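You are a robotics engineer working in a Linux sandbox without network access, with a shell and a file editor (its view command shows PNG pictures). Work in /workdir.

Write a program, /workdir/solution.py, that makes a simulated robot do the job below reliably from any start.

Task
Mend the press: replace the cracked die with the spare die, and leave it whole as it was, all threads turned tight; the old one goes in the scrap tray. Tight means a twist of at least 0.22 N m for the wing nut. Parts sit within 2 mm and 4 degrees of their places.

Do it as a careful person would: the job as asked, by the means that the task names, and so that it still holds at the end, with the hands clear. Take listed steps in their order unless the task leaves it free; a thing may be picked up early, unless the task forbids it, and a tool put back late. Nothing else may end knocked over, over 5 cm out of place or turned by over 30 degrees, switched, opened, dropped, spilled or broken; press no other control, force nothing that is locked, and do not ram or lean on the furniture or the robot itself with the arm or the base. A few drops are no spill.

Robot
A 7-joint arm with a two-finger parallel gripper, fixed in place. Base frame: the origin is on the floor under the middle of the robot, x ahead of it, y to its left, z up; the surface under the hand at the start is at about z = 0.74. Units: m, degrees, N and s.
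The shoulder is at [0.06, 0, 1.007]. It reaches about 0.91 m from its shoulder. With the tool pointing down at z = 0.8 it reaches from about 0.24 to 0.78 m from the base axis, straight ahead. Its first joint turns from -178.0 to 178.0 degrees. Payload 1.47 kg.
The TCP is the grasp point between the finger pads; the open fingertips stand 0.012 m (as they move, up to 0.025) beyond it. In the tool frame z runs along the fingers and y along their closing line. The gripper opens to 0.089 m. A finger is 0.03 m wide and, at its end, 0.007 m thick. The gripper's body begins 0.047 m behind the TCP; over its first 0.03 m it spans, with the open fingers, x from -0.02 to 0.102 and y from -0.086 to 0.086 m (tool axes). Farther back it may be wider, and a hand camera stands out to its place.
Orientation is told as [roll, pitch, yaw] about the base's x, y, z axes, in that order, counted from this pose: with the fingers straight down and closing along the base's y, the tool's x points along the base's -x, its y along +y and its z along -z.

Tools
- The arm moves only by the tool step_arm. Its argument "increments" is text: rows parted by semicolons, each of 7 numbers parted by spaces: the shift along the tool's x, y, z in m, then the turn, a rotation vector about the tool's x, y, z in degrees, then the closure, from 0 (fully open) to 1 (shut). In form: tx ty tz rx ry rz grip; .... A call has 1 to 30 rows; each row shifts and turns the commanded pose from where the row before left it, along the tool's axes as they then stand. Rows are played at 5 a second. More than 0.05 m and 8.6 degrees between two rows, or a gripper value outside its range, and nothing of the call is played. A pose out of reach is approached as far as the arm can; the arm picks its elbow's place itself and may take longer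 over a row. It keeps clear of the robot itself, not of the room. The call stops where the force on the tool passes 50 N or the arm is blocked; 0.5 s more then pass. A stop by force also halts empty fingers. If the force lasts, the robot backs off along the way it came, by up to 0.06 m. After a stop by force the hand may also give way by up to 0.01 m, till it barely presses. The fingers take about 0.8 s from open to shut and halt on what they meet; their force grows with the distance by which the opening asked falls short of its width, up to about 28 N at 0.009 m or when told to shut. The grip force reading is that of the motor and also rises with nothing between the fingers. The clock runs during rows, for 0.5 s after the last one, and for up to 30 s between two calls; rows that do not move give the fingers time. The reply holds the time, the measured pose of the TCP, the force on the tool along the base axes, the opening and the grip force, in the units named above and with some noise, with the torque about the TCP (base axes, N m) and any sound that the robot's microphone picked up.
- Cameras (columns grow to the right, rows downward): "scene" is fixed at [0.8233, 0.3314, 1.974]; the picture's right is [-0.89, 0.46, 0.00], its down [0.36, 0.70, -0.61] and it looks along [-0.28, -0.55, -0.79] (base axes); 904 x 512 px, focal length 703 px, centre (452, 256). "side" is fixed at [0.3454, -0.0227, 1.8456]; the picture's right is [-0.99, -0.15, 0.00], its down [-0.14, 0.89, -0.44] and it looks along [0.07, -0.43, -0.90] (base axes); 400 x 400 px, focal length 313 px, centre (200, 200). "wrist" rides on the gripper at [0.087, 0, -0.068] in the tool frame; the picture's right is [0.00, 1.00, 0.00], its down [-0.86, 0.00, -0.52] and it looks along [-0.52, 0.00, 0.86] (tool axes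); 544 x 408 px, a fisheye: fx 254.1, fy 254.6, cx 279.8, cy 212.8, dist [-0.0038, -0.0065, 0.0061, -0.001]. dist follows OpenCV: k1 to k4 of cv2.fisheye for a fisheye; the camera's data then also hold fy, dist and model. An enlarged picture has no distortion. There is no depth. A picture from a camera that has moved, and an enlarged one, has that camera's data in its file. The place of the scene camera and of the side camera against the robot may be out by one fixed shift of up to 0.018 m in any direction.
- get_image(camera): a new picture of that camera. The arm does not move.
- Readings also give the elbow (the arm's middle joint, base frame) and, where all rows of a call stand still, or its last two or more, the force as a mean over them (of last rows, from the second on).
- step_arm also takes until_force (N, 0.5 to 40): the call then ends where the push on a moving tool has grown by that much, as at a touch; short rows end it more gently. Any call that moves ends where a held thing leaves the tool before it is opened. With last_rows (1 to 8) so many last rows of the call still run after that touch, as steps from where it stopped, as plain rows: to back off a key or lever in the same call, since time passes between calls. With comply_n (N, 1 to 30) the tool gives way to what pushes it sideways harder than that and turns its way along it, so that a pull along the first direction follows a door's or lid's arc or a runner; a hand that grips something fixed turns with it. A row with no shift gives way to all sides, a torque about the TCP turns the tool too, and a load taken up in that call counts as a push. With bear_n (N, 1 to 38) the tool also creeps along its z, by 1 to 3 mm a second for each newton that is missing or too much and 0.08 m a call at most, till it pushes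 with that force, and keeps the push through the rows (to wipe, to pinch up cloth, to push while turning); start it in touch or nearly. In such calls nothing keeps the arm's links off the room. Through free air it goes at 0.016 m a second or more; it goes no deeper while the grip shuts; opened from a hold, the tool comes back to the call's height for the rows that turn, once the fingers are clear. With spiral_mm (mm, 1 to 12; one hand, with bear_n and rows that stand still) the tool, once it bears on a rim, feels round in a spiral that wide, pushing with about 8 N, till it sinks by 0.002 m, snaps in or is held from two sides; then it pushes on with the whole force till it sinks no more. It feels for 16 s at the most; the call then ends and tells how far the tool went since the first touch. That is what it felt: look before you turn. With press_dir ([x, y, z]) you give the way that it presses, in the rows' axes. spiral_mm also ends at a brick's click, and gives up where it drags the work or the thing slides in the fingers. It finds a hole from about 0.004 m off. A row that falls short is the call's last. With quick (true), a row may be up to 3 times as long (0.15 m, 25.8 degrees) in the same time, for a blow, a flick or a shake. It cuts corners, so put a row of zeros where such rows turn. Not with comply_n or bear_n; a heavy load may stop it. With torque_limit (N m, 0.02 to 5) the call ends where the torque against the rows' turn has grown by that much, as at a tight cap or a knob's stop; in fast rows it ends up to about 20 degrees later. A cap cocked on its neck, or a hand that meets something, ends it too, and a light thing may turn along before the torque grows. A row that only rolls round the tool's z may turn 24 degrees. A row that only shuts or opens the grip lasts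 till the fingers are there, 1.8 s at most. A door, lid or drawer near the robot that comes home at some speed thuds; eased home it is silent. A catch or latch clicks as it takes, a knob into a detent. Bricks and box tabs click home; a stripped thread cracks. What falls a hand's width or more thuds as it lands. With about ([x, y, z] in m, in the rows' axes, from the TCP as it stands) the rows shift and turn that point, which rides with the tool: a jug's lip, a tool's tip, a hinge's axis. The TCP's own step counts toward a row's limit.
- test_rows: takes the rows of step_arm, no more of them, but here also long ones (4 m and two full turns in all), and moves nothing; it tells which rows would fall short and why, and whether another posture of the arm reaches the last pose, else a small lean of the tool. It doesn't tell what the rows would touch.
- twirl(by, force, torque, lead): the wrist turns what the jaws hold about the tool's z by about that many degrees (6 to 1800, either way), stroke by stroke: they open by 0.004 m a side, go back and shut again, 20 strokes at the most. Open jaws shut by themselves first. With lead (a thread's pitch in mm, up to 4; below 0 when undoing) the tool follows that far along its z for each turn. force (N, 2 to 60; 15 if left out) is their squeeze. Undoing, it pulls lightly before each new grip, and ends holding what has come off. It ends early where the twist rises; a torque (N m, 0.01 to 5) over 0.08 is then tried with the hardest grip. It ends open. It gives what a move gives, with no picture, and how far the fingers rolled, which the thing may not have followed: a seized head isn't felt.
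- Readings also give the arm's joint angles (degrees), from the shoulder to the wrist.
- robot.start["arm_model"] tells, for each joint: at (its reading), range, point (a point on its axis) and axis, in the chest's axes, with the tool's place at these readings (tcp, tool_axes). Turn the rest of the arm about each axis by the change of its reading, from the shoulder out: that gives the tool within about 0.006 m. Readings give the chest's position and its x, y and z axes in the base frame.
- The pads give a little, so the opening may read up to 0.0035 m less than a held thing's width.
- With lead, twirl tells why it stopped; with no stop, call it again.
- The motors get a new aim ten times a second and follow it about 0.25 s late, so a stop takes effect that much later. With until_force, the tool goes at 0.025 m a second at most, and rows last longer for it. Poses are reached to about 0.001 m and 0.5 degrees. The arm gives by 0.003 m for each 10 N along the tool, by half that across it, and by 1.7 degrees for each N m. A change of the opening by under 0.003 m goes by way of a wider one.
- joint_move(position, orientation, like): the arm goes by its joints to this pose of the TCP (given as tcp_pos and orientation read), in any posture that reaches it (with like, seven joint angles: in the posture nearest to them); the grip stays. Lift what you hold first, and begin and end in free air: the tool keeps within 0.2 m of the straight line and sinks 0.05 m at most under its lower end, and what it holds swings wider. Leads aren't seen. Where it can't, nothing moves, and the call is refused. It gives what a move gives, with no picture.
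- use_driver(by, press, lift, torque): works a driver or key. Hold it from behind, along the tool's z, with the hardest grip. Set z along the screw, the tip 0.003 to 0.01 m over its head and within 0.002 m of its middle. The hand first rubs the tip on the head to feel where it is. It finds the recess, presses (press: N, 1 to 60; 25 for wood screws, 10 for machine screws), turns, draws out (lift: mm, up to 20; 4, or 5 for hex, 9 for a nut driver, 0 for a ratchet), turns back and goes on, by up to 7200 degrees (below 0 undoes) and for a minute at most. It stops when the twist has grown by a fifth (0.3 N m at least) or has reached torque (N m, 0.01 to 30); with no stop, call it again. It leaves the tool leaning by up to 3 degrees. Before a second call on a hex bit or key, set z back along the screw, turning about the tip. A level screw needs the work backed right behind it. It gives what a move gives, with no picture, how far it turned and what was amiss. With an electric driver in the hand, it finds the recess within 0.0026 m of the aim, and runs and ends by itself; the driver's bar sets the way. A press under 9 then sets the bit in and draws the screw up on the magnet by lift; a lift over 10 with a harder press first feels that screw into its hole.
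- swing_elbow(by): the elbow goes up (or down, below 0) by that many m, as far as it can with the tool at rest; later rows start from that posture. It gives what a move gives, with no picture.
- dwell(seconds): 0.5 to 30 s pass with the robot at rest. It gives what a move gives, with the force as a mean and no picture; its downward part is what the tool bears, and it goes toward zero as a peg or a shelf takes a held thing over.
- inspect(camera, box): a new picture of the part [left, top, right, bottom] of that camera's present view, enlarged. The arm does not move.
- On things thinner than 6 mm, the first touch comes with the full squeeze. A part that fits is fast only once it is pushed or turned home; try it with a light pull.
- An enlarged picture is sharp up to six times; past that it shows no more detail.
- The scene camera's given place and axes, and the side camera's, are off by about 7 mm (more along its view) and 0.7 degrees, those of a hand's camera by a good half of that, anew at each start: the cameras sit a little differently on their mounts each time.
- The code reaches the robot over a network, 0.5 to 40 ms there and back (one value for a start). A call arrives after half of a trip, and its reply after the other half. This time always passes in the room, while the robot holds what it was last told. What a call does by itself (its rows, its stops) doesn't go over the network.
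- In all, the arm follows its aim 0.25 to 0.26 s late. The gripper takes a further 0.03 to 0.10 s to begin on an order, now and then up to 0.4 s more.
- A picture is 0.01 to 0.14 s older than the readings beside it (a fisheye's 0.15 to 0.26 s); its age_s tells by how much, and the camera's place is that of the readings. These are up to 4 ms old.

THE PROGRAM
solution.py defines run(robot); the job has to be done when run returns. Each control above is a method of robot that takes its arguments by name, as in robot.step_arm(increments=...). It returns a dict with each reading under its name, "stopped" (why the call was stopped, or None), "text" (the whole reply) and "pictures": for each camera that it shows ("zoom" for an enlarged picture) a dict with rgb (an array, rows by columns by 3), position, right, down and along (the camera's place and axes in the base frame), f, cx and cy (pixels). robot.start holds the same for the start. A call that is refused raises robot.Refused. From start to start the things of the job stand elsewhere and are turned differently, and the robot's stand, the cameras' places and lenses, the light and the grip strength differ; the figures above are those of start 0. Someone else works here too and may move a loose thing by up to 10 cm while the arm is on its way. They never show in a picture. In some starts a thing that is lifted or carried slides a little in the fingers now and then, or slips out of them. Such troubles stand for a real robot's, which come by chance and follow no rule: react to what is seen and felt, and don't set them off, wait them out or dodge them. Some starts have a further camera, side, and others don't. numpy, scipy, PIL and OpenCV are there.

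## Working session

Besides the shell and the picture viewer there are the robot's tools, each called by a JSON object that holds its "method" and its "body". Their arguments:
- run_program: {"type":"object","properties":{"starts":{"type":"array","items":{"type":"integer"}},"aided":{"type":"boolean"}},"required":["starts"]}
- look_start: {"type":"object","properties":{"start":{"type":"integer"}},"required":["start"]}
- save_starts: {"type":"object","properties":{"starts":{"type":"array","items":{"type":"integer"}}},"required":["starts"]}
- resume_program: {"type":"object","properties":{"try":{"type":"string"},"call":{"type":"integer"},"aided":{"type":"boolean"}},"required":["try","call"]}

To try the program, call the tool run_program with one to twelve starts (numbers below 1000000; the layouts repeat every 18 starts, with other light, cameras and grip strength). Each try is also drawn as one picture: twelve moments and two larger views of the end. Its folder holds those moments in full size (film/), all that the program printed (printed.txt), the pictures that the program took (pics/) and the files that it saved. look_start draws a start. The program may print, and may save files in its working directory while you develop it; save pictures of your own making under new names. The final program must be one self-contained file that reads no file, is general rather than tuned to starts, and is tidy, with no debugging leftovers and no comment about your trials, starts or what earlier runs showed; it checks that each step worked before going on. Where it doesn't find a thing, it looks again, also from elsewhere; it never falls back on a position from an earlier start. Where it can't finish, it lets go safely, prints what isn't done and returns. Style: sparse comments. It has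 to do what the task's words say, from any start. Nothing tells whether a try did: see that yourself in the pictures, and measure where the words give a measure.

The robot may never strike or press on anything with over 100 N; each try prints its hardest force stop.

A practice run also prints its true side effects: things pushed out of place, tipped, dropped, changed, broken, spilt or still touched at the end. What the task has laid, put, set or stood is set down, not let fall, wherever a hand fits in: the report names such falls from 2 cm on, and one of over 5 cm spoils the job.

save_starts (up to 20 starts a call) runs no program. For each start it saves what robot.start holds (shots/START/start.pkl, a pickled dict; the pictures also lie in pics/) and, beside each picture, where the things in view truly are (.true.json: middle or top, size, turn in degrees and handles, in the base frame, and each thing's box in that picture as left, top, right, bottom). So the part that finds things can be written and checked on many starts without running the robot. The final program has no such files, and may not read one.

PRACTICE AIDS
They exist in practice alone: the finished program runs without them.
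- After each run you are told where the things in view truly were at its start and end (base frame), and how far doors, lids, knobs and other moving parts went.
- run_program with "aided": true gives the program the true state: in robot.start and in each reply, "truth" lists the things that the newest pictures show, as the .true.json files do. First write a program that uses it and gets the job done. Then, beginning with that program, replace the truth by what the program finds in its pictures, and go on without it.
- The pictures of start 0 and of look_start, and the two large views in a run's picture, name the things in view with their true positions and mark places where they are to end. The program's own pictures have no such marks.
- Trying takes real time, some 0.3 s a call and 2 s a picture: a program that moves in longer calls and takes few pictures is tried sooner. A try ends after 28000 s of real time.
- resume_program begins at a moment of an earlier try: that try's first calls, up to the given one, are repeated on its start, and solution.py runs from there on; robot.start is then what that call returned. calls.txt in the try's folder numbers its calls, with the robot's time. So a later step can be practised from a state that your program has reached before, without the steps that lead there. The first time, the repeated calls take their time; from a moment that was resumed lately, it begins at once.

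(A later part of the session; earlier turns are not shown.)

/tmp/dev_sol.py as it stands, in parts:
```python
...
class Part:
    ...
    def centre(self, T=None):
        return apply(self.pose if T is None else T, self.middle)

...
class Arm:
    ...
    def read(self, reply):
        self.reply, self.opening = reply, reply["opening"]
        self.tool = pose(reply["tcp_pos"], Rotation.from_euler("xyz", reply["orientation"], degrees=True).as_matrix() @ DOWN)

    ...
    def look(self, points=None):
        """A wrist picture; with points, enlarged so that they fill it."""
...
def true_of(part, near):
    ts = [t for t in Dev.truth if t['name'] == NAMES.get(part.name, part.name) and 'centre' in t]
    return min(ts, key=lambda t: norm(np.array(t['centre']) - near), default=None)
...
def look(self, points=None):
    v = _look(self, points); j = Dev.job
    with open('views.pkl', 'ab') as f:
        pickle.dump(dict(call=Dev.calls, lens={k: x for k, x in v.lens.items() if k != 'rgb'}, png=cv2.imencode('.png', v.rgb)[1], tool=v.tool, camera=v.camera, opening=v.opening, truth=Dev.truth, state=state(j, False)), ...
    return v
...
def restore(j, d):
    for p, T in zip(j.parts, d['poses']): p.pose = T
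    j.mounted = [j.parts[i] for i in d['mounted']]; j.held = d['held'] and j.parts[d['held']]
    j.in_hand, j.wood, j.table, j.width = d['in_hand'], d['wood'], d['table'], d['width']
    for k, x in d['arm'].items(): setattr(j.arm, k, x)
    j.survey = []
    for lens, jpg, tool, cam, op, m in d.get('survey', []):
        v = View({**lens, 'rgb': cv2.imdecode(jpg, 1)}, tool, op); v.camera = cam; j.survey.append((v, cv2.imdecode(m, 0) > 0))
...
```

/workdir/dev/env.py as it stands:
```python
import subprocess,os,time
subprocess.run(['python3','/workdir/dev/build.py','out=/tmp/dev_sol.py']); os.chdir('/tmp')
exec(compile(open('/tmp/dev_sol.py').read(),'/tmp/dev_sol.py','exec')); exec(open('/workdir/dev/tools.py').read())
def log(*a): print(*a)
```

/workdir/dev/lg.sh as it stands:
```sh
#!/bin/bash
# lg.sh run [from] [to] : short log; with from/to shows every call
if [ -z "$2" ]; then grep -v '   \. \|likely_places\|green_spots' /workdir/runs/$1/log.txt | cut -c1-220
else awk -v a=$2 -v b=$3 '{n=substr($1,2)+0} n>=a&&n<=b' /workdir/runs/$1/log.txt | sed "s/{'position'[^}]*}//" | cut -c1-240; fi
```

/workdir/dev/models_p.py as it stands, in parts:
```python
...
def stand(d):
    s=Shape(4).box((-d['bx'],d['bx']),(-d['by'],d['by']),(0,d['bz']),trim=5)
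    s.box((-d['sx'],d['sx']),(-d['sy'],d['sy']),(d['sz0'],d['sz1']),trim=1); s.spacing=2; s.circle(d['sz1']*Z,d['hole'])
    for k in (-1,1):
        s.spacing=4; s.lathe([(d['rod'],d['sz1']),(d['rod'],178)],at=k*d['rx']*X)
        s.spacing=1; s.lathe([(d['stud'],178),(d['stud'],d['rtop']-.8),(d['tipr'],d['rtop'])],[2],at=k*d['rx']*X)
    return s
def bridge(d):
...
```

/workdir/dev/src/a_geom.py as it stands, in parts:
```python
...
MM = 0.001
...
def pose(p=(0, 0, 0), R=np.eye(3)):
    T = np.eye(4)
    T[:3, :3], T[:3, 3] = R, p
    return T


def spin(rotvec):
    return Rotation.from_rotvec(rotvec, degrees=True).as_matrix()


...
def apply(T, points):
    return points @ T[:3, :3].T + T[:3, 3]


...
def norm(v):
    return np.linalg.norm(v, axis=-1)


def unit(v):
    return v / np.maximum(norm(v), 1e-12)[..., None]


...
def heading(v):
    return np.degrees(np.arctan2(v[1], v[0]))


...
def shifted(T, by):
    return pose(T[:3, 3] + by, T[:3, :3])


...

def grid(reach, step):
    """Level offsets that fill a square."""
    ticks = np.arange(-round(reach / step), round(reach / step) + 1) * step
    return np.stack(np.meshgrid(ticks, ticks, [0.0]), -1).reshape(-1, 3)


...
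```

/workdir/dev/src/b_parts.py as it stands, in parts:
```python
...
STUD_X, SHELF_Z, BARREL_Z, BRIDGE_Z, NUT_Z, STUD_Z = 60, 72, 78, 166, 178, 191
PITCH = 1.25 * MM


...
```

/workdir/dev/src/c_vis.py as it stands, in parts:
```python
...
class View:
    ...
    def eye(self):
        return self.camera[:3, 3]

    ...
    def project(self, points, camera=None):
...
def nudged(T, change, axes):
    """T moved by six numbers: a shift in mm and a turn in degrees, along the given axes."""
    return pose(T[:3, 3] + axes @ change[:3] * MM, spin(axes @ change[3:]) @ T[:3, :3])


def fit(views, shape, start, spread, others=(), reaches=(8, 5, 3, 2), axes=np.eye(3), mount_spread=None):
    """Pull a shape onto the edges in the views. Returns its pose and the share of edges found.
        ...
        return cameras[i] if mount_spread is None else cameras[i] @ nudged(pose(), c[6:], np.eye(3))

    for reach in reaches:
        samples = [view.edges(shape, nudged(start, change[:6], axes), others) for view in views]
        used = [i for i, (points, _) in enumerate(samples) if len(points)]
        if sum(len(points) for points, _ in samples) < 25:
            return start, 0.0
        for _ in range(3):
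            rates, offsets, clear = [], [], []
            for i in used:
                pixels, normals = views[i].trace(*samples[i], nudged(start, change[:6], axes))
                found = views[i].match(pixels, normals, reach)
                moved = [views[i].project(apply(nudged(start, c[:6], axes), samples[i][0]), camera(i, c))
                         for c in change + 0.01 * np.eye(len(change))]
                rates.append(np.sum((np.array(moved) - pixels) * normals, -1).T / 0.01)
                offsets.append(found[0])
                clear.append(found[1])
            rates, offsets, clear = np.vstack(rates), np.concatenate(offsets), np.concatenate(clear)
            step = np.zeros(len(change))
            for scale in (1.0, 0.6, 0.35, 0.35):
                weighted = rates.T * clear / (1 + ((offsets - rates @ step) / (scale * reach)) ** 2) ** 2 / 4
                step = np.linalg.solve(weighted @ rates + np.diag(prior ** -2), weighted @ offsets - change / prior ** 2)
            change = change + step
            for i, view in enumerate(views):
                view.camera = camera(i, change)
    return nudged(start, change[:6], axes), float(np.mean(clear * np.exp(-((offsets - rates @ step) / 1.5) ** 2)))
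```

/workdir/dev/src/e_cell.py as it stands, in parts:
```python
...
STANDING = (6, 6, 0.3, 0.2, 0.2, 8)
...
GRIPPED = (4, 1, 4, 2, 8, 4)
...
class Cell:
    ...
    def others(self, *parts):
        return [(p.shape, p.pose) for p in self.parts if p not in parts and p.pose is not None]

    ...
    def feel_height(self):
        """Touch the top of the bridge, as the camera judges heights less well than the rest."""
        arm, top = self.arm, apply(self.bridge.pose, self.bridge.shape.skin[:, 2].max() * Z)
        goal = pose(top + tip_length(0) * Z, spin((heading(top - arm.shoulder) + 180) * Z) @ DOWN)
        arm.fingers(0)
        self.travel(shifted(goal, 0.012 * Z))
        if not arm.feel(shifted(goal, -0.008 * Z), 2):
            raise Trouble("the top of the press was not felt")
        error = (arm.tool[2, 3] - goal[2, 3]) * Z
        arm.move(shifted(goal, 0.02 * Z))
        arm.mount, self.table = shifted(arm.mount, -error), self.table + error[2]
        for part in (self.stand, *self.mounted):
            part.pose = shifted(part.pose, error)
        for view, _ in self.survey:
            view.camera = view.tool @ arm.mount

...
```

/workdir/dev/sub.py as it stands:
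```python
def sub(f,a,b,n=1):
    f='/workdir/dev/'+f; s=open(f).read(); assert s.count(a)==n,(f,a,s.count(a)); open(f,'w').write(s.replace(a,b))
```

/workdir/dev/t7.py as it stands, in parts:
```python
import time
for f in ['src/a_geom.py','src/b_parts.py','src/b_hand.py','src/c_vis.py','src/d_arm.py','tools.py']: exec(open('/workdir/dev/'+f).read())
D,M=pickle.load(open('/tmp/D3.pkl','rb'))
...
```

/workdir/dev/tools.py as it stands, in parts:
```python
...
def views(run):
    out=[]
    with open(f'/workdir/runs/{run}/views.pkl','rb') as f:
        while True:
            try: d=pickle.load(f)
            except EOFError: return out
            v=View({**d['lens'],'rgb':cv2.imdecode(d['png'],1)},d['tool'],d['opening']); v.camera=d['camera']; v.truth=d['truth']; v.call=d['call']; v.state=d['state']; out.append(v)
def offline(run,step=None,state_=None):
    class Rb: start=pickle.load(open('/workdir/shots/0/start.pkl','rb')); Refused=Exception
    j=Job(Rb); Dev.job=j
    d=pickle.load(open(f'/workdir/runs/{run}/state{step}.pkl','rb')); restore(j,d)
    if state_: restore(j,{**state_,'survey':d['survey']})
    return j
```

```bash
cd /workdir; grep -o "STOP.*" runs/022_start32/log.txt | sed 's/row [0-9]*/row N/' | cut -c1-250 | sort | uniq -c; dev/lg.sh 022_start32 700 750 | grep -v "SLID\|dwell" | cut -c1-175;  dev/lg.sh 022_start32 960 1070 | grep -v "SLID\|dwell" | cut -c1-175
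```

```text
     20 STOP stopped in row N: the force on the tool changed by as much as was asked; the commanded pose now lies on the row's line, as far along as the tool got 
    127 STOP stopped in row N: the torque grew by the amount asked; the commanded pose is now the measured one 
[701 1012]    . step_ 4 {'torque_limit': 0.25} [0.396, -0.4871, 0.9584] [-0.1, 0.2, 42.0] F [-4.1, 0.3, 2.7] M [0.03, 0.03, 0.07] op 0.0041 j -8.7 80.4  
[705 1017]    . step_ 4 {'torque_limit': 0.25} [0.3959, -0.487, 0.9583] [-0.2, 0.2, 32.2] F [-1.6, -0.7, 1.5] M [0.01, -0.03, 0.06] op 0.0041 j -10.3 89.8  
[709 1021]    . step_ 4 {'torque_limit': 0.25} [0.3959, -0.487, 0.9583] [-0.2, 0.2, 21.9] F [-2.4, -2.7, 1.8] M [-0.06, 0.02, 0.1] op 0.0041 j -11.9 99.6  
[713 1026]    . step_ 4 {'torque_limit': 0.25} [0.3957, -0.4871, 0.9585] [-0.3, 0.1, 12.4] F [-4.7, -1.1, 2.3] M [0.0, -0.01, 0.15] op 0.0041 j -10.8 109.4  
[717 1030]    . step_ 4 {'torque_limit': 0.25} [0.3958, -0.4871, 0.9584] [-0.1, 0.1, 2.3] F [-2.5, -1.3, 1.6] M [-0.04, 0.19, 0.19] op 0.0041 j -12.5 118.9  
[721 1036]    . step_ 4 {'torque_limit': 0.25} [0.3958, -0.487, 0.9584] [-0.2, 0.1, -7.4] F [-3.7, 2.5, 3.3] M [0.03, 0.03, 0.27] op 0.0045 j -14.1 128.3  
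[725 1040]    . step_ 4 {'torque_limit': 0.25} [0.3959, -0.487, 0.9584] [0.0, 0.1, -14.0] F [0.4, -1.3, 0.5] M [-0.03, 0.02, 0.06] op 0.004 j -15.3 134.5 STOP stopped in row 4
[729 1044]    . step_ 2  [0.3959, -0.4871, 0.9584] [0.0, 0.1, -14.0] F [0.08, 0.12, 0.1] M [0.03, 0.0, -0.01] op 0.0221 j -15.3 134.5  
[730 1046]    . step_ 4  [0.3972, -0.4872, 0.9915] [0.0, 0.1, -14.0] F [-0.4, -0.3, 0.0] M [0.04, -0.02, -0.02] op 0.0221 j -15.7 134.7  
[730 1046] ===== 12 tighten second wing nut
[730 1046] choose second wing nut (-65, 1, None) (0.1s) []
[731 1047]    . step_ 2  [0.3972, -0.4871, 0.9912] [0.0, 0.1, -14.0] F [-0.12, 0.12, 0.08] M [0.0, -0.01, 0.01] op 0.0221 j -15.7 134.7  
[732 1048]    . step_ 2  [0.3963, -0.4856, 1.0347] [0.0, 0.1, -14.0] F [-0.3, 0.1, -0.6] M [-0.04, 0.01, 0.01] op 0.0221 j -16.2 134.9  
[733 1050]    . joint 1  [0.4794, -0.4015, 1.0342] [-1.0, 0.0, 115.5] F [-0.5, -0.3, 0.2] M [-0.02, -0.02, 0.01] op 0.0221 j 1.9 20.6  
[734 1052]    . step_ 3  [0.4782, -0.3992, 0.9898] [-1.0, -0.1, 115.4] F [0.4, -0.8, 0.8] M [-0.01, -0.01, 0.01] op 0.0221 j 1.6 20.6  
[735 1052] sight second wing nut True [ 480.82 -401.75  929.91] yaw 115.2 tilt 2.0 | err [-0.18  0.25 -1.09] yaw 0.2 truetilt 0 (0.1s) [0.71]
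[736 1052]    . step_ 1  [0.48, -0.4004, 0.9903] [-1.0, 0.0, 115.4] F [-0.1, 0.3, -0.5] M [0.0, 0.0, -0.02] op 0.0221 j 1.6 20.7  
[737 1054]    . step_ 7 {'until_force': 5} [0.4804, -0.4016, 0.9583] [-1.0, 0.0, 115.4] F [-0.1, 0.8, -0.3] M [-0.01, -0.01, -0.03] op 0.0221 j 1.3 20.6  
[737 1054] settle [-0.02  0.08  0.35] [ 0.13 -0.29  0.13] (0.0s) []
[738 1056]    . step_ 2  [0.4801, -0.4013, 0.958] [-0.6, -0.1, 115.3] F [-0.81, 0.02, 0.13] M [-0.02, 0.02, -0.02] op 0.0039 j 1.2 20.9  
[739 1057]    . step_ 4 {'torque_limit': 0.25} [0.4801, -0.4013, 0.958] [-0.5, -0.1, 113.0] F [-0.4, 1.0, -0.1] M [0.03, 0.04, -0.13] op 0.0039 j 0.8 23.1 STOP stopped in row 
[743 1061]    . step_ 4 {'torque_limit': 0.25} [0.4801, -0.4013, 0.958] [-0.5, -0.1, 111.8] F [0.4, 0.0, 0.4] M [0.03, -0.03, -0.12] op 0.0039 j 0.5 24.3 STOP stopped in row 3
[747 1065]    . step_ 4 {'torque_limit': 0.25} [0.4802, -0.4013, 0.958] [-0.5, -0.1, 110.3] F [0.2, -0.5, 0.2] M [0.06, -0.03, -0.12] op 0.0039 j 0.2 25.7 STOP stopped in row 
[961 1290]    . step_ 4 {'torque_limit': 0.25} [0.4805, -0.4011, 0.9579] [0.1, 0.4, 145.4] F [-1.1, -0.4, 0.3] M [-0.02, 0.0, 0.26] op 0.0046 j -1.0 -9.3  
[965 1296]    . step_ 4 {'torque_limit': 0.25} [0.4805, -0.4011, 0.9579] [-0.1, 0.5, 135.3] F [-0.7, 0.4, -0.8] M [0.01, -0.02, 0.27] op 0.0045 j -2.4 0.4  
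[969 1301]    . step_ 4 {'torque_limit': 0.25} [0.4804, -0.4012, 0.9579] [-0.3, 0.5, 125.5] F [1.7, -2.0, -0.2] M [0.04, -0.01, 0.3] op 0.0045 j -3.8 9.7  
[973 1306]    . step_ 4 {'torque_limit': 0.25} [0.4804, -0.4012, 0.9578] [-0.3, 0.4, 115.6] F [-1.5, 1.6, 0.3] M [-0.06, -0.01, 0.28] op 0.0042 j -5.3 19.2  
[977 1311]    . step_ 4 {'torque_limit': 0.25} [0.4804, -0.4012, 0.9578] [-0.4, 0.4, 105.4] F [1.3, -2.0, -0.1] M [-0.04, -0.02, 0.28] op 0.0048 j -6.8 29.1  
[981 1315]    . step_ 2  [0.4803, -0.4004, 0.9588] [-0.4, 0.4, 104.6] F [0.24, -0.1, -0.32] M [-0.02, 0.0, -0.01] op 0.0221 j -6.9 29.9  
[982 1316]    . step_ 4  [0.4791, -0.4009, 0.9913] [-0.4, 0.4, 104.6] F [0.6, 0.2, 0.4] M [-0.03, -0.03, 0.01] op 0.0221 j -7.2 29.9  
[982 1316] ===== 13 tighten first wing nut
[982 1316] choose first wing nut (-14, 0, None) (0.0s) []
[983 1318]    . step_ 2  [0.4792, -0.4009, 0.991] [-0.4, 0.4, 104.6] F [-0.06, 0.1, -0.13] M [0.0, 0.01, -0.02] op 0.0221 j -7.2 29.9  
[984 1318]    . step_ 2  [0.4779, -0.4017, 1.0325] [-0.4, 0.4, 104.6] F [-0.4, 0.0, 0.0] M [0.01, 0.04, 0.0] op 0.0221 j -7.5 29.8  
[985 1320]    . joint 1  [0.3954, -0.487, 1.0342] [0.1, 0.1, 165.7] F [-0.6, -0.1, -0.3] M [-0.01, -0.05, 0.03] op 0.0221 j -3.8 -42.0  
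[986 1322]    . step_ 3  [0.3962, -0.4887, 0.9915] [0.1, 0.0, 165.6] F [0.5, 0.4, 0.9] M [-0.02, 0.03, -0.05] op 0.0221 j -0.8 -41.2  
[987 1322] sight first wing nut True [ 398.34 -487.4   930.49] yaw 166.8 tilt 1.9 | err [ 2.34 -0.4   2.49] yaw -0.2 truetilt 1 (0.3s) [0.54 0.54 0.54 0.33 0.35 0.35]
[988 1323]    . step_ 1  [0.3987, -0.4884, 0.9922] [0.2, 0.1, 166.6] F [0.6, -0.7, -0.3] M [-0.01, -0.01, -0.04] op 0.0221 j -0.6 -42.0  
[989 1325]    . step_ 7 {'until_force': 5} [0.3988, -0.4874, 0.9579] [0.1, 0.0, 166.6] F [0.2, -0.1, -0.1] M [-0.01, 0.0, 0.01] op 0.0221 j -0.8 -42.0  
[989 1325] settle [ 0.23  0.07 -0.64] [-0.13  0.03 -0.2 ] (0.0s) []
[990 1326]    . step_ 2  [0.3988, -0.4873, 0.9586] [0.1, 0.0, 166.9] F [-0.08, -0.36, 0.13] M [0.01, -0.07, 0.15] op 0.0041 j -0.7 -42.3  
[991 1327]    . step_ 4 {'torque_limit': 0.25} [0.3988, -0.4874, 0.9586] [0.2, 0.1, 166.7] F [0.7, 0.1, 0.9] M [0.02, 0.04, 0.14] op 0.0041 j -0.9 -42.0 STOP stopped in row 2:
[995 1331]    . step_ 4 {'torque_limit': 0.25} [0.3989, -0.4874, 0.9586] [0.2, 0.0, 166.3] F [0.6, -0.5, -0.9] M [0.01, -0.04, 0.09] op 0.0041 j -1.0 -41.7 STOP stopped in row
[999 1335]    . step_ 4 {'torque_limit': 0.25} [0.3989, -0.4874, 0.9586] [0.2, 0.0, 166.3] F [1.8, 0.0, -0.6] M [-0.07, -0.03, 0.1] op 0.0041 j -1.1 -41.7 STOP stopped in row 
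[1003 1338]    . step_ 4 {'torque_limit': 0.25} [0.399, -0.4874, 0.9586] [0.3, 0.0, 166.0] F [0.1, -0.1, 0.1] M [-0.03, 0.02, 0.14] op 0.0041 j -1.2 -41.4 STOP stopped in row 
[1007 1342]    . step_ 4 {'torque_limit': 0.25} [0.399, -0.4874, 0.9586] [0.3, 0.0, 165.8] F [0.7, 0.1, -0.6] M [-0.03, 0.05, 0.13] op 0.0041 j -1.3 -41.2 STOP stopped in row 
[1011 1346]    . step_ 4 {'torque_limit': 0.25} [0.3991, -0.4874, 0.9586] [0.3, 0.1, 165.5] F [-0.5, -0.4, -0.8] M [-0.01, 0.06, 0.15] op 0.0041 j -1.5 -40.9 STOP stopped in r
[1015 1350]    . step_ 4 {'torque_limit': 0.25} [0.3991, -0.4874, 0.9586] [0.4, 0.1, 165.4] F [0.8, 0.6, 1.0] M [-0.02, 0.1, 0.15] op 0.0041 j -1.5 -40.8 STOP stopped in row 2
[1019 1354]    . step_ 4 {'torque_limit': 0.25} [0.3992, -0.4874, 0.9586] [0.4, 0.0, 165.2] F [-0.1, -0.9, -0.4] M [-0.04, 0.01, 0.15] op 0.0041 j -1.6 -40.6 STOP stopped in r
[1023 1358]    . step_ 4 {'torque_limit': 0.25} [0.3993, -0.4874, 0.9586] [0.5, 0.1, 164.9] F [-0.5, -0.5, -0.4] M [0.01, -0.08, 0.12] op 0.0041 j -1.8 -40.3 STOP stopped in r
[1027 1362]    . step_ 4 {'torque_limit': 0.25} [0.3993, -0.4874, 0.9586] [0.6, 0.1, 164.9] F [0.0, 0.2, 1.2] M [-0.03, 0.04, 0.09] op 0.0041 j -1.9 -40.3 STOP stopped in row 
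[1031 1366]    . step_ 4 {'torque_limit': 0.25} [0.3994, -0.4876, 0.9587] [0.6, 0.1, 164.6] F [1.2, -0.4, 0.2] M [-0.03, 0.08, 0.15] op 0.0041 j -2.0 -40.0 STOP stopped in row
[1035 1370]    . step_ 4 {'torque_limit': 0.25} [0.3994, -0.4876, 0.9587] [0.6, 0.1, 164.6] F [0.4, -0.6, -0.2] M [0.04, 0.02, 0.06] op 0.0041 j -2.1 -40.0 STOP stopped in row
[1039 1374]    . step_ 4 {'torque_limit': 0.25} [0.3995, -0.4876, 0.9587] [0.7, 0.1, 164.3] F [1.0, -0.6, -0.6] M [0.05, 0.11, 0.16] op 0.0041 j -2.2 -39.7 STOP stopped in row
[1043 1378]    . step_ 4 {'torque_limit': 0.25} [0.3995, -0.4876, 0.9587] [0.8, 0.1, 164.0] F [0.5, 0.4, 0.6] M [-0.01, -0.01, 0.14] op 0.0041 j -2.3 -39.4 STOP stopped in row
[1047 1382]    . step_ 4 {'torque_limit': 0.25} [0.3996, -0.4876, 0.9587] [0.8, 0.1, 164.0] F [-0.2, -0.1, -0.4] M [-0.01, 0.03, 0.17] op 0.0041 j -2.4 -39.3 STOP stopped in r
[1051 1385]    . step_ 4 {'torque_limit': 0.25} [0.3997, -0.4876, 0.9587] [0.9, 0.1, 163.8] F [-0.5, -1.0, 0.3] M [-0.02, 0.0, 0.18] op 0.0041 j -2.5 -39.1 STOP stopped in row
[1055 1389]    . step_ 4 {'torque_limit': 0.25} [0.3998, -0.4876, 0.9587] [0.9, 0.1, 163.5] F [0.9, -0.1, 0.7] M [-0.04, 0.0, 0.2] op 0.0044 j -2.6 -38.8 STOP stopped in row 2
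[1059 1393]    . step_ 4 {'torque_limit': 0.25} [0.3998, -0.4877, 0.9587] [1.0, 0.1, 163.2] F [0.7, 0.3, -0.4] M [-0.06, -0.07, 0.22] op 0.0043 j -2.7 -38.6 STOP stopped in ro
[1063 1397]    . step_ 4 {'torque_limit': 0.25} [0.3999, -0.4878, 0.9587] [1.1, 0.1, 162.8] F [-0.2, 0.1, -1.0] M [0.03, 0.05, 0.31] op 0.0047 j -2.9 -38.1 STOP stopped in row
[1067 1401]    . step_ 2  [0.3999, -0.4878, 0.9587] [1.1, 0.1, 162.3] F [0.35, -0.17, -0.25] M [0.01, 0.0, 0.0] op 0.0219 j -3.0 -37.6  
[1068 1403]    . step_ 4  [0.3995, -0.4864, 0.9924] [1.1, 0.1, 162.3] F [0.3, -0.4, 0.0] M [-0.01, 0.06, 0.02] op 0.0219 j -3.1 -37.6  
[1068 1403] ===== 14 tighten second wing nut
[1068 1403] choose second wing nut (-75, 0, None) (0.0s) []
[1069 1404]    . step_ 2  [0.3995, -0.4864, 0.9923] [1.1, 0.1, 162.3] F [-0.15, -0.28, -0.06] M [0.01, 0.04, 0.01] op 0.0219 j -3.1 -37.6  
[1070 1404]    . step_ 2  [0.3998, -0.4894, 1.0339] [1.1, 0.1, 162.3] F [-0.1, 0.3, -1.0] M [0.02, -0.01, 0.0] op 0.0219 j -3.4 -37.9  
```

```bash
cd /workdir/dev
python3 - <<'EOF'
exec(open('sub.py').read())
sub('src/a_geom.py','''def grid(reach''','''def upright(T, height=None):
    return pose([*T[:2, 3], T[2, 3] if height is None else height], spin(heading(T[:3, 0]) * Z))


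def grid(reach''')
sub('src/b_parts.py','''PITCH = 1.25 * MM
''','''PRESS_TOP, PITCH = 243.9 * MM, 1.25 * MM
''')
sub('src/e_cell.py','''        arm, top = self.arm, apply(self.bridge.pose, self.bridge.shape.skin[:, 2].max() * Z)
''','''        arm, top = self.arm, apply(self.stand.pose, PRESS_TOP * Z)
''')
sub('src/c_vis.py','''            rates, offsets, clear = [], [], []
''','''            rates, offsets, clear, ways = [], [], [], []
''')
sub('src/c_vis.py','''                clear.append(found[1])
''','''                clear.append(found[1])
                ways.extend(np.rint(heading(normals.T) / 45).astype(int) % 4)
''')
sub('src/c_vis.py','''    return nudged(start, change[:6], axes), float(np.mean(clear * np.exp(-((offsets - rates @ step) / 1.5) ** 2)))
''','''    found, weights = clear * np.exp(-((offsets - rates @ step) / 1.8) ** 2), (np.bincount(ways)[ways] + 5) ** -0.7
    return nudged(start, change[:6], axes), float(weights @ found / (weights.sum() + 0.3))
''')
EOF
cat > /tmp/t.py <<'EOF'
exec(open('/workdir/dev/env.py').read())
import collections
rng=np.random.default_rng(0); res=collections.defaultdict(list)
for run in ['022_start18','022_start25','022_start32','022_start41']:
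    j=offline(run,1)
    for v in views(run):
        if v.call<30 or v.lens.get('model')=='fisheye': continue
        restore(j,v.state)
        if j.held: j.held.pose=v.tool@j.in_hand
        cands=[p for p in j.parts if p.pose is not None and p not in (j.stand,j.tray)]
        p=j.held or min(cands,key=lambda p:norm(v.project(p.centre())-272)+3000*(p in(j.barrel,j.spare,j.cracked) and j.bridge in j.mounted))
        t=true_of(p,p.centre()) if (setattr(Dev,'truth',v.truth) or 1) else None
        if t is None or norm(p.centre()-t['centre'])>0.005: continue
        o=j.others(p); sp=GRIPPED if j.held else STANDING; ax=v.tool[:3,:3] if j.held else np.eye(3)
        T,s=fit([v],p.shape,p.pose,sp if p not in j.nuts or j.held else (3,3,3,3,3,8),o,(14,8,5,3,2),ax)
        bad=[]
        for k in range(6):
            d=unit(rng.normal(size=3)*([1,0,1] if j.held else [1,1,0]))*rng.uniform(0.006,0.02)
            T2,s2=fit([v],p.shape,shifted(p.pose,ax@d),sp,o,axes=ax)
            if norm(T2[:3,3]-T[:3,3])>0.003: bad.append(s2)
        res[p.name.split()[-1],bool(j.held)].append((s,max(bad+[0])))
for k,r in res.items():
    r=np.array(r); print(k,len(r),'true',np.sort(r[:,0])[[0,1,len(r)//2,-1]],'false',np.sort(r[:,1])[[len(r)//2,-2,-1]])
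EOF
python3 /tmp/t.py
```

```text
('nut', False) 38 true [0.   0.   0.72 0.8 ] false [0.17 0.27 0.28]
('nut', True) 16 true [0.61 0.62 0.69 0.81] false [0.63 0.74 0.75]
('bridge', False) 32 true [0.   0.   0.75 0.83] false [0.25 0.32 0.37]
('bridge', True) 8 true [0.74 0.75 0.78 0.8 ] false [0.25 0.31 0.33]
('barrel', False) 16 true [0.79 0.79 0.83 0.88] false [0.19 0.27 0.27]
('barrel', True) 8 true [0.41 0.76 0.79 0.86] false [0.4  0.49 0.5 ]
('die', False) 16 true [0.63 0.66 0.81 0.93] false [0.15 0.2  0.21]
('die', True) 11 true [0.51 0.55 0.64 0.87] false [0.34 0.51 0.55]
```

```bash
cd /workdir/dev; ls -la . src; wc -l src/*
```

```text
.:
total 104
drwxr-xr-x 3 agent agent 4096 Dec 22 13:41 .
drwxr-xr-x 7 agent agent 4096 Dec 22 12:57 ..
-rw-r--r-- 1 agent agent 3174 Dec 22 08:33 aided.py
-rw-r--r-- 1 agent agent 3481 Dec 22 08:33 aided2.py
-rw-r--r-- 1 agent agent  764 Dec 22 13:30 build.py
-rw-r--r-- 1 agent agent 1368 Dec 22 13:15 dims.py
-rw-r--r-- 1 agent agent  256 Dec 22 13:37 env.py
-rw-r--r-- 1 agent agent 6451 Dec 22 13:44 hooks.py
-rwxr-xr-x 1 agent agent  314 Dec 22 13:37 lg.sh
-rw-r--r-- 1 agent agent 6372 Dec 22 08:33 lib0.py
-rw-r--r-- 1 agent agent 3239 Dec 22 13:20 models_p.py
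-rw-r--r-- 1 agent agent  612 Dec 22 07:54 mont.py
-rw-r--r-- 1 agent agent  148 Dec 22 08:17 pp.sh
drwxr-xr-x 2 agent agent 4096 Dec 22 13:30 src
-rw-r--r-- 1 agent agent  136 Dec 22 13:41 sub.py
-rw-r--r-- 1 agent agent  624 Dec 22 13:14 t1.py
-rw-r--r-- 1 agent agent 1225 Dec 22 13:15 t2.py
-rw-r--r-- 1 agent agent 1021 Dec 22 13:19 t3.py
-rw-r--r-- 1 agent agent 1895 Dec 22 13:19 t4.py
-rw-r--r-- 1 agent agent 1772 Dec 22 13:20 t5.py
-rw-r--r-- 1 agent agent  839 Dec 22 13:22 t6.py
-rw-r--r-- 1 agent agent  975 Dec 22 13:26 t7.py
-rw-r--r-- 1 agent agent 2280 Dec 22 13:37 tools.py

src:
total 76
drwxr-xr-x 2 agent agent  4096 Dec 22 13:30 .
drwxr-xr-x 3 agent agent  4096 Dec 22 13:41 ..
-rw-r--r-- 1 agent agent  6922 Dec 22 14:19 a_geom.py
-rw-r--r-- 1 agent agent  1924 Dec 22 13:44 b_hand.py
-rw-r--r-- 1 agent agent  2785 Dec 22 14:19 b_parts.py
-rw-r--r-- 1 agent agent  9073 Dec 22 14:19 c_vis.py
-rw-r--r-- 1 agent agent  7051 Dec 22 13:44 d_arm.py
-rw-r--r-- 1 agent agent 13773 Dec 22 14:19 e_cell.py
-rw-r--r-- 1 agent agent 13821 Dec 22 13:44 f_job.py
  186 src/a_geom.py
   42 src/b_hand.py
   67 src/b_parts.py
  167 src/c_vis.py
  140 src/d_arm.py
  260 src/e_cell.py
  322 src/f_job.py
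 1184 total
```

```bash
cd /workdir/dev; cat src/a_geom.py src/b_parts.py src/b_hand.py
```

```text
"""Replace the cracked die of a pasta press with the spare one."""
from functools import cached_property, lru_cache
from itertools import product

import cv2
import numpy as np
from scipy.spatial.transform import Rotation

MM = 0.001
X, Y, Z = np.eye(3)
DOWN = np.diag([-1.0, 1.0, -1.0])


# ---------------------------------------------------------------- geometry

def pose(p=(0, 0, 0), R=np.eye(3)):
    T = np.eye(4)
    T[:3, :3], T[:3, 3] = R, p
    return T


def spin(rotvec):
    return Rotation.from_rotvec(rotvec, degrees=True).as_matrix()


def rotvec(R):
    return Rotation.from_matrix(R).as_rotvec(degrees=True)


def apply(T, points):
    return points @ T[:3, :3].T + T[:3, 3]


def inv(T):
    return np.linalg.inv(T)


def norm(v):
    return np.linalg.norm(v, axis=-1)


def unit(v):
    return v / np.maximum(norm(v), 1e-12)[..., None]


def wrap(angle, period=360):
    return (angle + period / 2) % period - period / 2


def heading(v):
    return np.degrees(np.arctan2(v[1], v[0]))


def angle(a, b):
    return np.degrees(np.arctan2(norm(np.cross(a, b)), a @ b))


def shifted(T, by):
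    return pose(T[:3, 3] + by, T[:3, :3])


def placed(p, R, point):
    """The pose with rotation R that brings a point of the body to p."""
    return pose(p - R @ point, R)


def level(v):
    return v * [1, 1, 0]


def upright(T, height=None):
    return pose([*T[:2, 3], T[2, 3] if height is None else height], spin(heading(T[:3, 0]) * Z))


def grid(reach, step):
    """Level offsets that fill a square."""
    ticks = np.arange(-round(reach / step), round(reach / step) + 1) * step
    return np.stack(np.meshgrid(ticks, ticks, [0.0]), -1).reshape(-1, 3)


class Shape:
    """Convex solids, given in mm, with the edges that a camera can see on them."""
    SIDES = 16

    def __init__(self, spacing=2.0):
        self.spacing = spacing
        self.points, self.tangents, self.skin = np.zeros((3, 0, 3))
        self.cones, self.hulls = [], np.zeros((0, self.SIDES + 2, 4))

    def _edge(self, points, tangents):
        self.points = np.vstack([self.points, points * MM])
        self.tangents = np.vstack([self.tangents, np.broadcast_to(tangents, points.shape)])

    def _hull(self, normals, anchors):
        normals = unit(np.array(normals, float))
        planes = np.c_[normals, np.sum(normals * anchors, 1) * MM]
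        self.hulls = np.vstack([self.hulls, np.resize(planes, (1, self.SIDES + 2, 4))])

    def _cover(self, a, b):
        self.skin = np.vstack([self.skin, np.linspace(a, b, 2 + int(norm(b - a).max() / 12)).reshape(-1, 3) * MM])

    def _steps(self, length, least=1):
        count = max(least, round(length / self.spacing))
        return (np.arange(count)[:, None] + 0.5) / count

    def line(self, a, b, trim=0.0):
        a, b = np.array(a, float), np.array(b, float)
        along, length = unit(b - a), norm(b - a) - 2 * trim
        if length > 0:
            self._edge(a + along * (trim + length * self._steps(length)), along)
        return self

    def circle(self, centre, radius, R=np.eye(3)):
        turn = 2 * np.pi * self._steps(2 * np.pi * radius, 8)
        cos, sin = np.cos(turn), np.sin(turn)
        self._edge(centre + radius * (cos * R[:, 0] + sin * R[:, 1]), cos * R[:, 1] - sin * R[:, 0])
        return self

    def prism(self, outline, low, high, R=np.eye(3), trim=0.0, edges=3):
        """A counter-clockwise outline, drawn out along the third axis of R; edges=2 rounds its corners."""
        foot, top = (np.c_[outline, np.full(len(outline), h)] @ R.T for h in (low, high))
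        sides = np.cross(np.roll(foot, -1, 0) - foot, R[:, 2])
        self._hull([*sides, -R[:, 2], R[:, 2]], [*foot, foot[0], top[0]])
        for i in range(len(foot)):
            for k, (a, b) in enumerate(((foot[i - 1], foot[i]), (top[i - 1], top[i]), (foot[i], top[i]))):
                self._cover(a, b)
                if k < edges:
                    self.line(a, b, trim)
        return self

    def box(self, xs, ys, zs, **options):
        return self.prism([(xs[0], ys[0]), (xs[1], ys[0]), (xs[1], ys[1]), (xs[0], ys[1])], *zs, **options)

    def lathe(self, profile, rims=(), at=(0, 0, 0), R=np.eye(3)):
        """A turned body of (radius, height) pairs; rims lists the pairs that are sharp."""
        axis, turn = R[:, 2], 2 * np.pi * np.arange(self.SIDES)[:, None] / self.SIDES
        out = np.cos(turn) * R[:, 0] + np.sin(turn) * R[:, 1]
        for (r0, h0), (r1, h1) in zip(profile, profile[1:]):
            if h1 > h0:
                a, b = at + h0 * axis, at + h1 * axis
                self._hull([*(out * (h1 - h0) + axis * (r0 - r1)), -axis, axis], [*(a + 0.98 * r0 * out), a, b])
                self._cover(a + r0 * out, b + r1 * out)
                if h1 - h0 > 2.5:
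                    self.cones.append((a * MM, b * MM, r0 * MM, r1 * MM, self._steps(h1 - h0, 2)))
        for i in rims:
            self.circle(at + profile[i][1] * axis, profile[i][0], R)
        return self

    def add(self, other, T):
        self._edge(apply(T, other.points) / MM, other.tangents @ T[:3, :3].T)
        self.skin = np.vstack([self.skin, apply(T, other.skin)])
        self.cones += [(apply(T, a), apply(T, b), *rest) for a, b, *rest in other.cones]
        normals = other.hulls[..., :3] @ T[:3, :3].T
        self.hulls = np.vstack([self.hulls, np.dstack([normals, other.hulls[..., 3] + normals @ T[:3, 3]])])
        return self

    def distance(self, points):
        """About how far each point lies outside the solids."""
        return np.min([(points @ planes[:, :3].T - planes[:, 3]).max(1) for planes in self.hulls], 0)

    def hides(self, points, eye):
        hidden = np.zeros(len(points), bool)
        for planes in self.hulls:
            depth = planes[:, 3] - 0.15 * MM - points @ planes[:, :3].T
            rate = (eye - points) @ planes[:, :3].T + 1e-12
            enter = np.where(rate < 0, depth / rate, 0).max(1)
            hidden |= np.maximum(enter, 0) < np.where(rate > 0, depth / rate, 1).min(1)
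        return hidden

    def edges(self, eye):
        """Points and tangents of the edges and outlines that are seen from eye."""
        points, tangents = [self.points], [self.tangents]
        for a, b, r0, r1, steps in self.cones:
            axis = unit(b - a)
            height = (eye - a) @ axis
            out = eye - a - height * axis
            cos = (r0 + (r1 - r0) * height / norm(b - a)) / max(norm(out), 1e-9)
            for side in (-1, 1) if abs(cos) < 0.9 else ():
                ray = cos * unit(out) + side * np.sqrt(1 - cos ** 2) * np.cross(axis, unit(out))
                run = b - a + (r1 - r0) * ray
                points.append(a + r0 * ray + steps * run)
                tangents.append(np.tile(unit(run), (len(steps), 1)))
        points, tangents = np.vstack(points), np.vstack(tangents)
        seen = ~self.hides(points, eye)
        return points[seen], tangents[seen]

# ------------------------------------------------------------------- parts

STUD_X, SHELF_Z, BARREL_Z, BRIDGE_Z, NUT_Z, STUD_Z = 60, 72, 78, 166, 178, 191
PRESS_TOP, PITCH = 243.9 * MM, 1.25 * MM


def stand_shape():
    shape = Shape(4).box((-95.2, 95.2), (-60.2, 60.2), (0, 7), trim=5)
    shape.box((-78, 78), (-34, 34), (60, SHELF_Z), trim=1)
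    shape.add(Shape(2).circle(SHELF_Z * Z, 17.45), pose())
    for x in (-STUD_X, STUD_X):
        shape.lathe([(3.95, SHELF_Z), (3.95, NUT_Z)], at=x * X)
        shape.add(Shape(1).lathe([(3.95, NUT_Z), (3.95, STUD_Z - 3), (3, STUD_Z - 1.8), (2.9, STUD_Z)], [3], at=x * X), pose())
    return shape


def die_shape():
    shape = Shape(1.5).lathe([(17, -8), (17, 0), (23, 0), (23, 13), (21.85, 14)], [0, 2, 4])
    for radius, count in ((0, 1), (6.5, 6), (13, 12)):
        for k in range(count):
            shape.circle(spin(360 / count * k * Z) @ X * radius + 14 * Z, 1.37)
    return shape


def barrel_shape():
    profile = [(27, 0), (27, 11.3), (24, 14), (24, 80), (25.55, 80), (25.55, 88)]
    return Shape(2).lathe(profile, [0, 1, 2, 5]).circle(88 * Z, 21)


def bridge_shape():
    shape = Shape(2).box((-75, 75), (-14.95, 14.95), (0, 12), trim=1)
    shape.lathe([(20.3, -18), (20.3, -8), (5.85, -8), (5.85, 0)], [0, 1])
    shape.lathe([(13.85, 12), (13.85, 24.5), (12.3, 26), (5.85, 26), (5.85, 61), (8.8, 61), (8.8, 77.5), (7.3, 79)], [0])
    handle = [(3.95, 9), (3.95, 20), (6.85, 20), (8.85, 44), (7.85, 55), (6.3, 56)]
    for side in (-1, 1):
        shape.add(Shape(1).circle(side * STUD_X * X + 12 * Z, 4.5), pose())
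        shape.lathe(handle, [2], at=70.2 * Z, R=spin(90 * side * X))
    return shape


def nut_shape():
    shape = Shape(1).lathe([(8.85, 0), (7.4, 11.1)], [0, 1]).circle(11.1 * Z, 4.3)
    wing = [(6.5, 2.6), (18, 8.1), (19.1, 10), (19.5, 18.7), (18.6, 20.8), (16.7, 21.7), (12.3, 21.3), (10.6, 20), (6.5, 11)]
    for side in (np.eye(3), spin(180 * Z)):
        shape.prism(wing, -1.95, 1.95, side @ spin(90 * X), edges=2)
        for corner in ((16.2, 0, 10.4), (16.5, 0, 18.7)):
            shape.add(Shape(0.5).lathe([(3, -1.5), (3, 1.5)], at=side @ corner, R=spin(90 * X)), pose())
    return shape


def tray_shape():
    shape = Shape(4)
    for k in range(4):
        side = spin(90 * k * Z)
        shape.box((-60, 60), (57, 60), (0, 29), R=side, edges=0)
        for y, z in ((60, 29), (57, 29), (60, 1), (56.7, 4)):
            shape.line(side @ [-50, y, z], side @ [50, y, z])
    return shape


def press_shape():
    shape = stand_shape().add(barrel_shape(), pose(BARREL_Z * Z * MM)).add(bridge_shape(), pose(BRIDGE_Z * Z * MM))
    for x in (-STUD_X, STUD_X):
        shape.add(Shape(1).lathe([(8.85, 0), (7.4, 11.1)], [0, 1]), pose((x * X + NUT_Z * Z) * MM))
    return shape


def tip_length(opening):
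    """How far the fingertips stand beyond the TCP."""
    return np.interp(opening / MM, [15, 27, 44, 62, 75, 89], [24.4, 24.6, 23.5, 20.7, 17.2, 12]) * MM


@lru_cache(maxsize=None)
def hand_shape(opening_mm, whole=False):
    gap, tip = opening_mm / 2, tip_length(opening_mm * MM) / MM
    shape = Shape().box((-30, 30), (-53, 53), (-100, -47), edges=0)
    for side in (np.eye(3), spin(180 * Z)):
        shape.box((-16.5, 16.5), (gap, gap + 7.5), (tip - 50, tip), R=side, edges=0)
        shape.box((-16.5, 16.5), (gap, gap + 15), (tip - 50, tip - 15), R=side, edges=0)
        knuckle = [(gap, -82), (gap + 45, -82), (gap + 45, tip - 60), (gap + 20, tip - 35), (gap, tip - 35)]
        shape.prism(knuckle, -17, 17, side @ np.array([Y, Z, X]).T, edges=0)
    if whole:
        shape.box((0, 112), (-16, 16), (-130, -62), edges=0).box((-57, 0), (-20, 20), (-150, -82), edges=0)
        shape.lathe([(50, -260), (42, -150), (38, -65)])
    return shape


class Part:
    """A thing of the job. Its origin lies on its axis, foot mm above its lowest point.

    holds lists (height of the contact, closing axis or None if it is round, width, depth of the fingertips) in mm.
    """

    def __init__(self, name, shape, symmetry, holds=(), seat=(0, 0, 0), entry=0):
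        self.name, self.shape, self.symmetry, self.holds = name, shape, symmetry, holds
        self.seat, self.entry = pose(np.array(seat) * MM), entry * MM
        low, high = shape.skin.min(0), shape.skin.max(0)
        self.foot, self.middle = -low[2], (low + high) / 2
        self.radius = norm(shape.skin - self.middle).max()
        self.pose = None

    def centre(self, T=None):
        return apply(self.pose if T is None else T, self.middle)

    def turns(self, T):
        """The poses in which the part looks just as in T."""
        return [T @ pose(R=spin(a * Z)) for a in np.arange(0, 360, self.symmetry or 15)]
```

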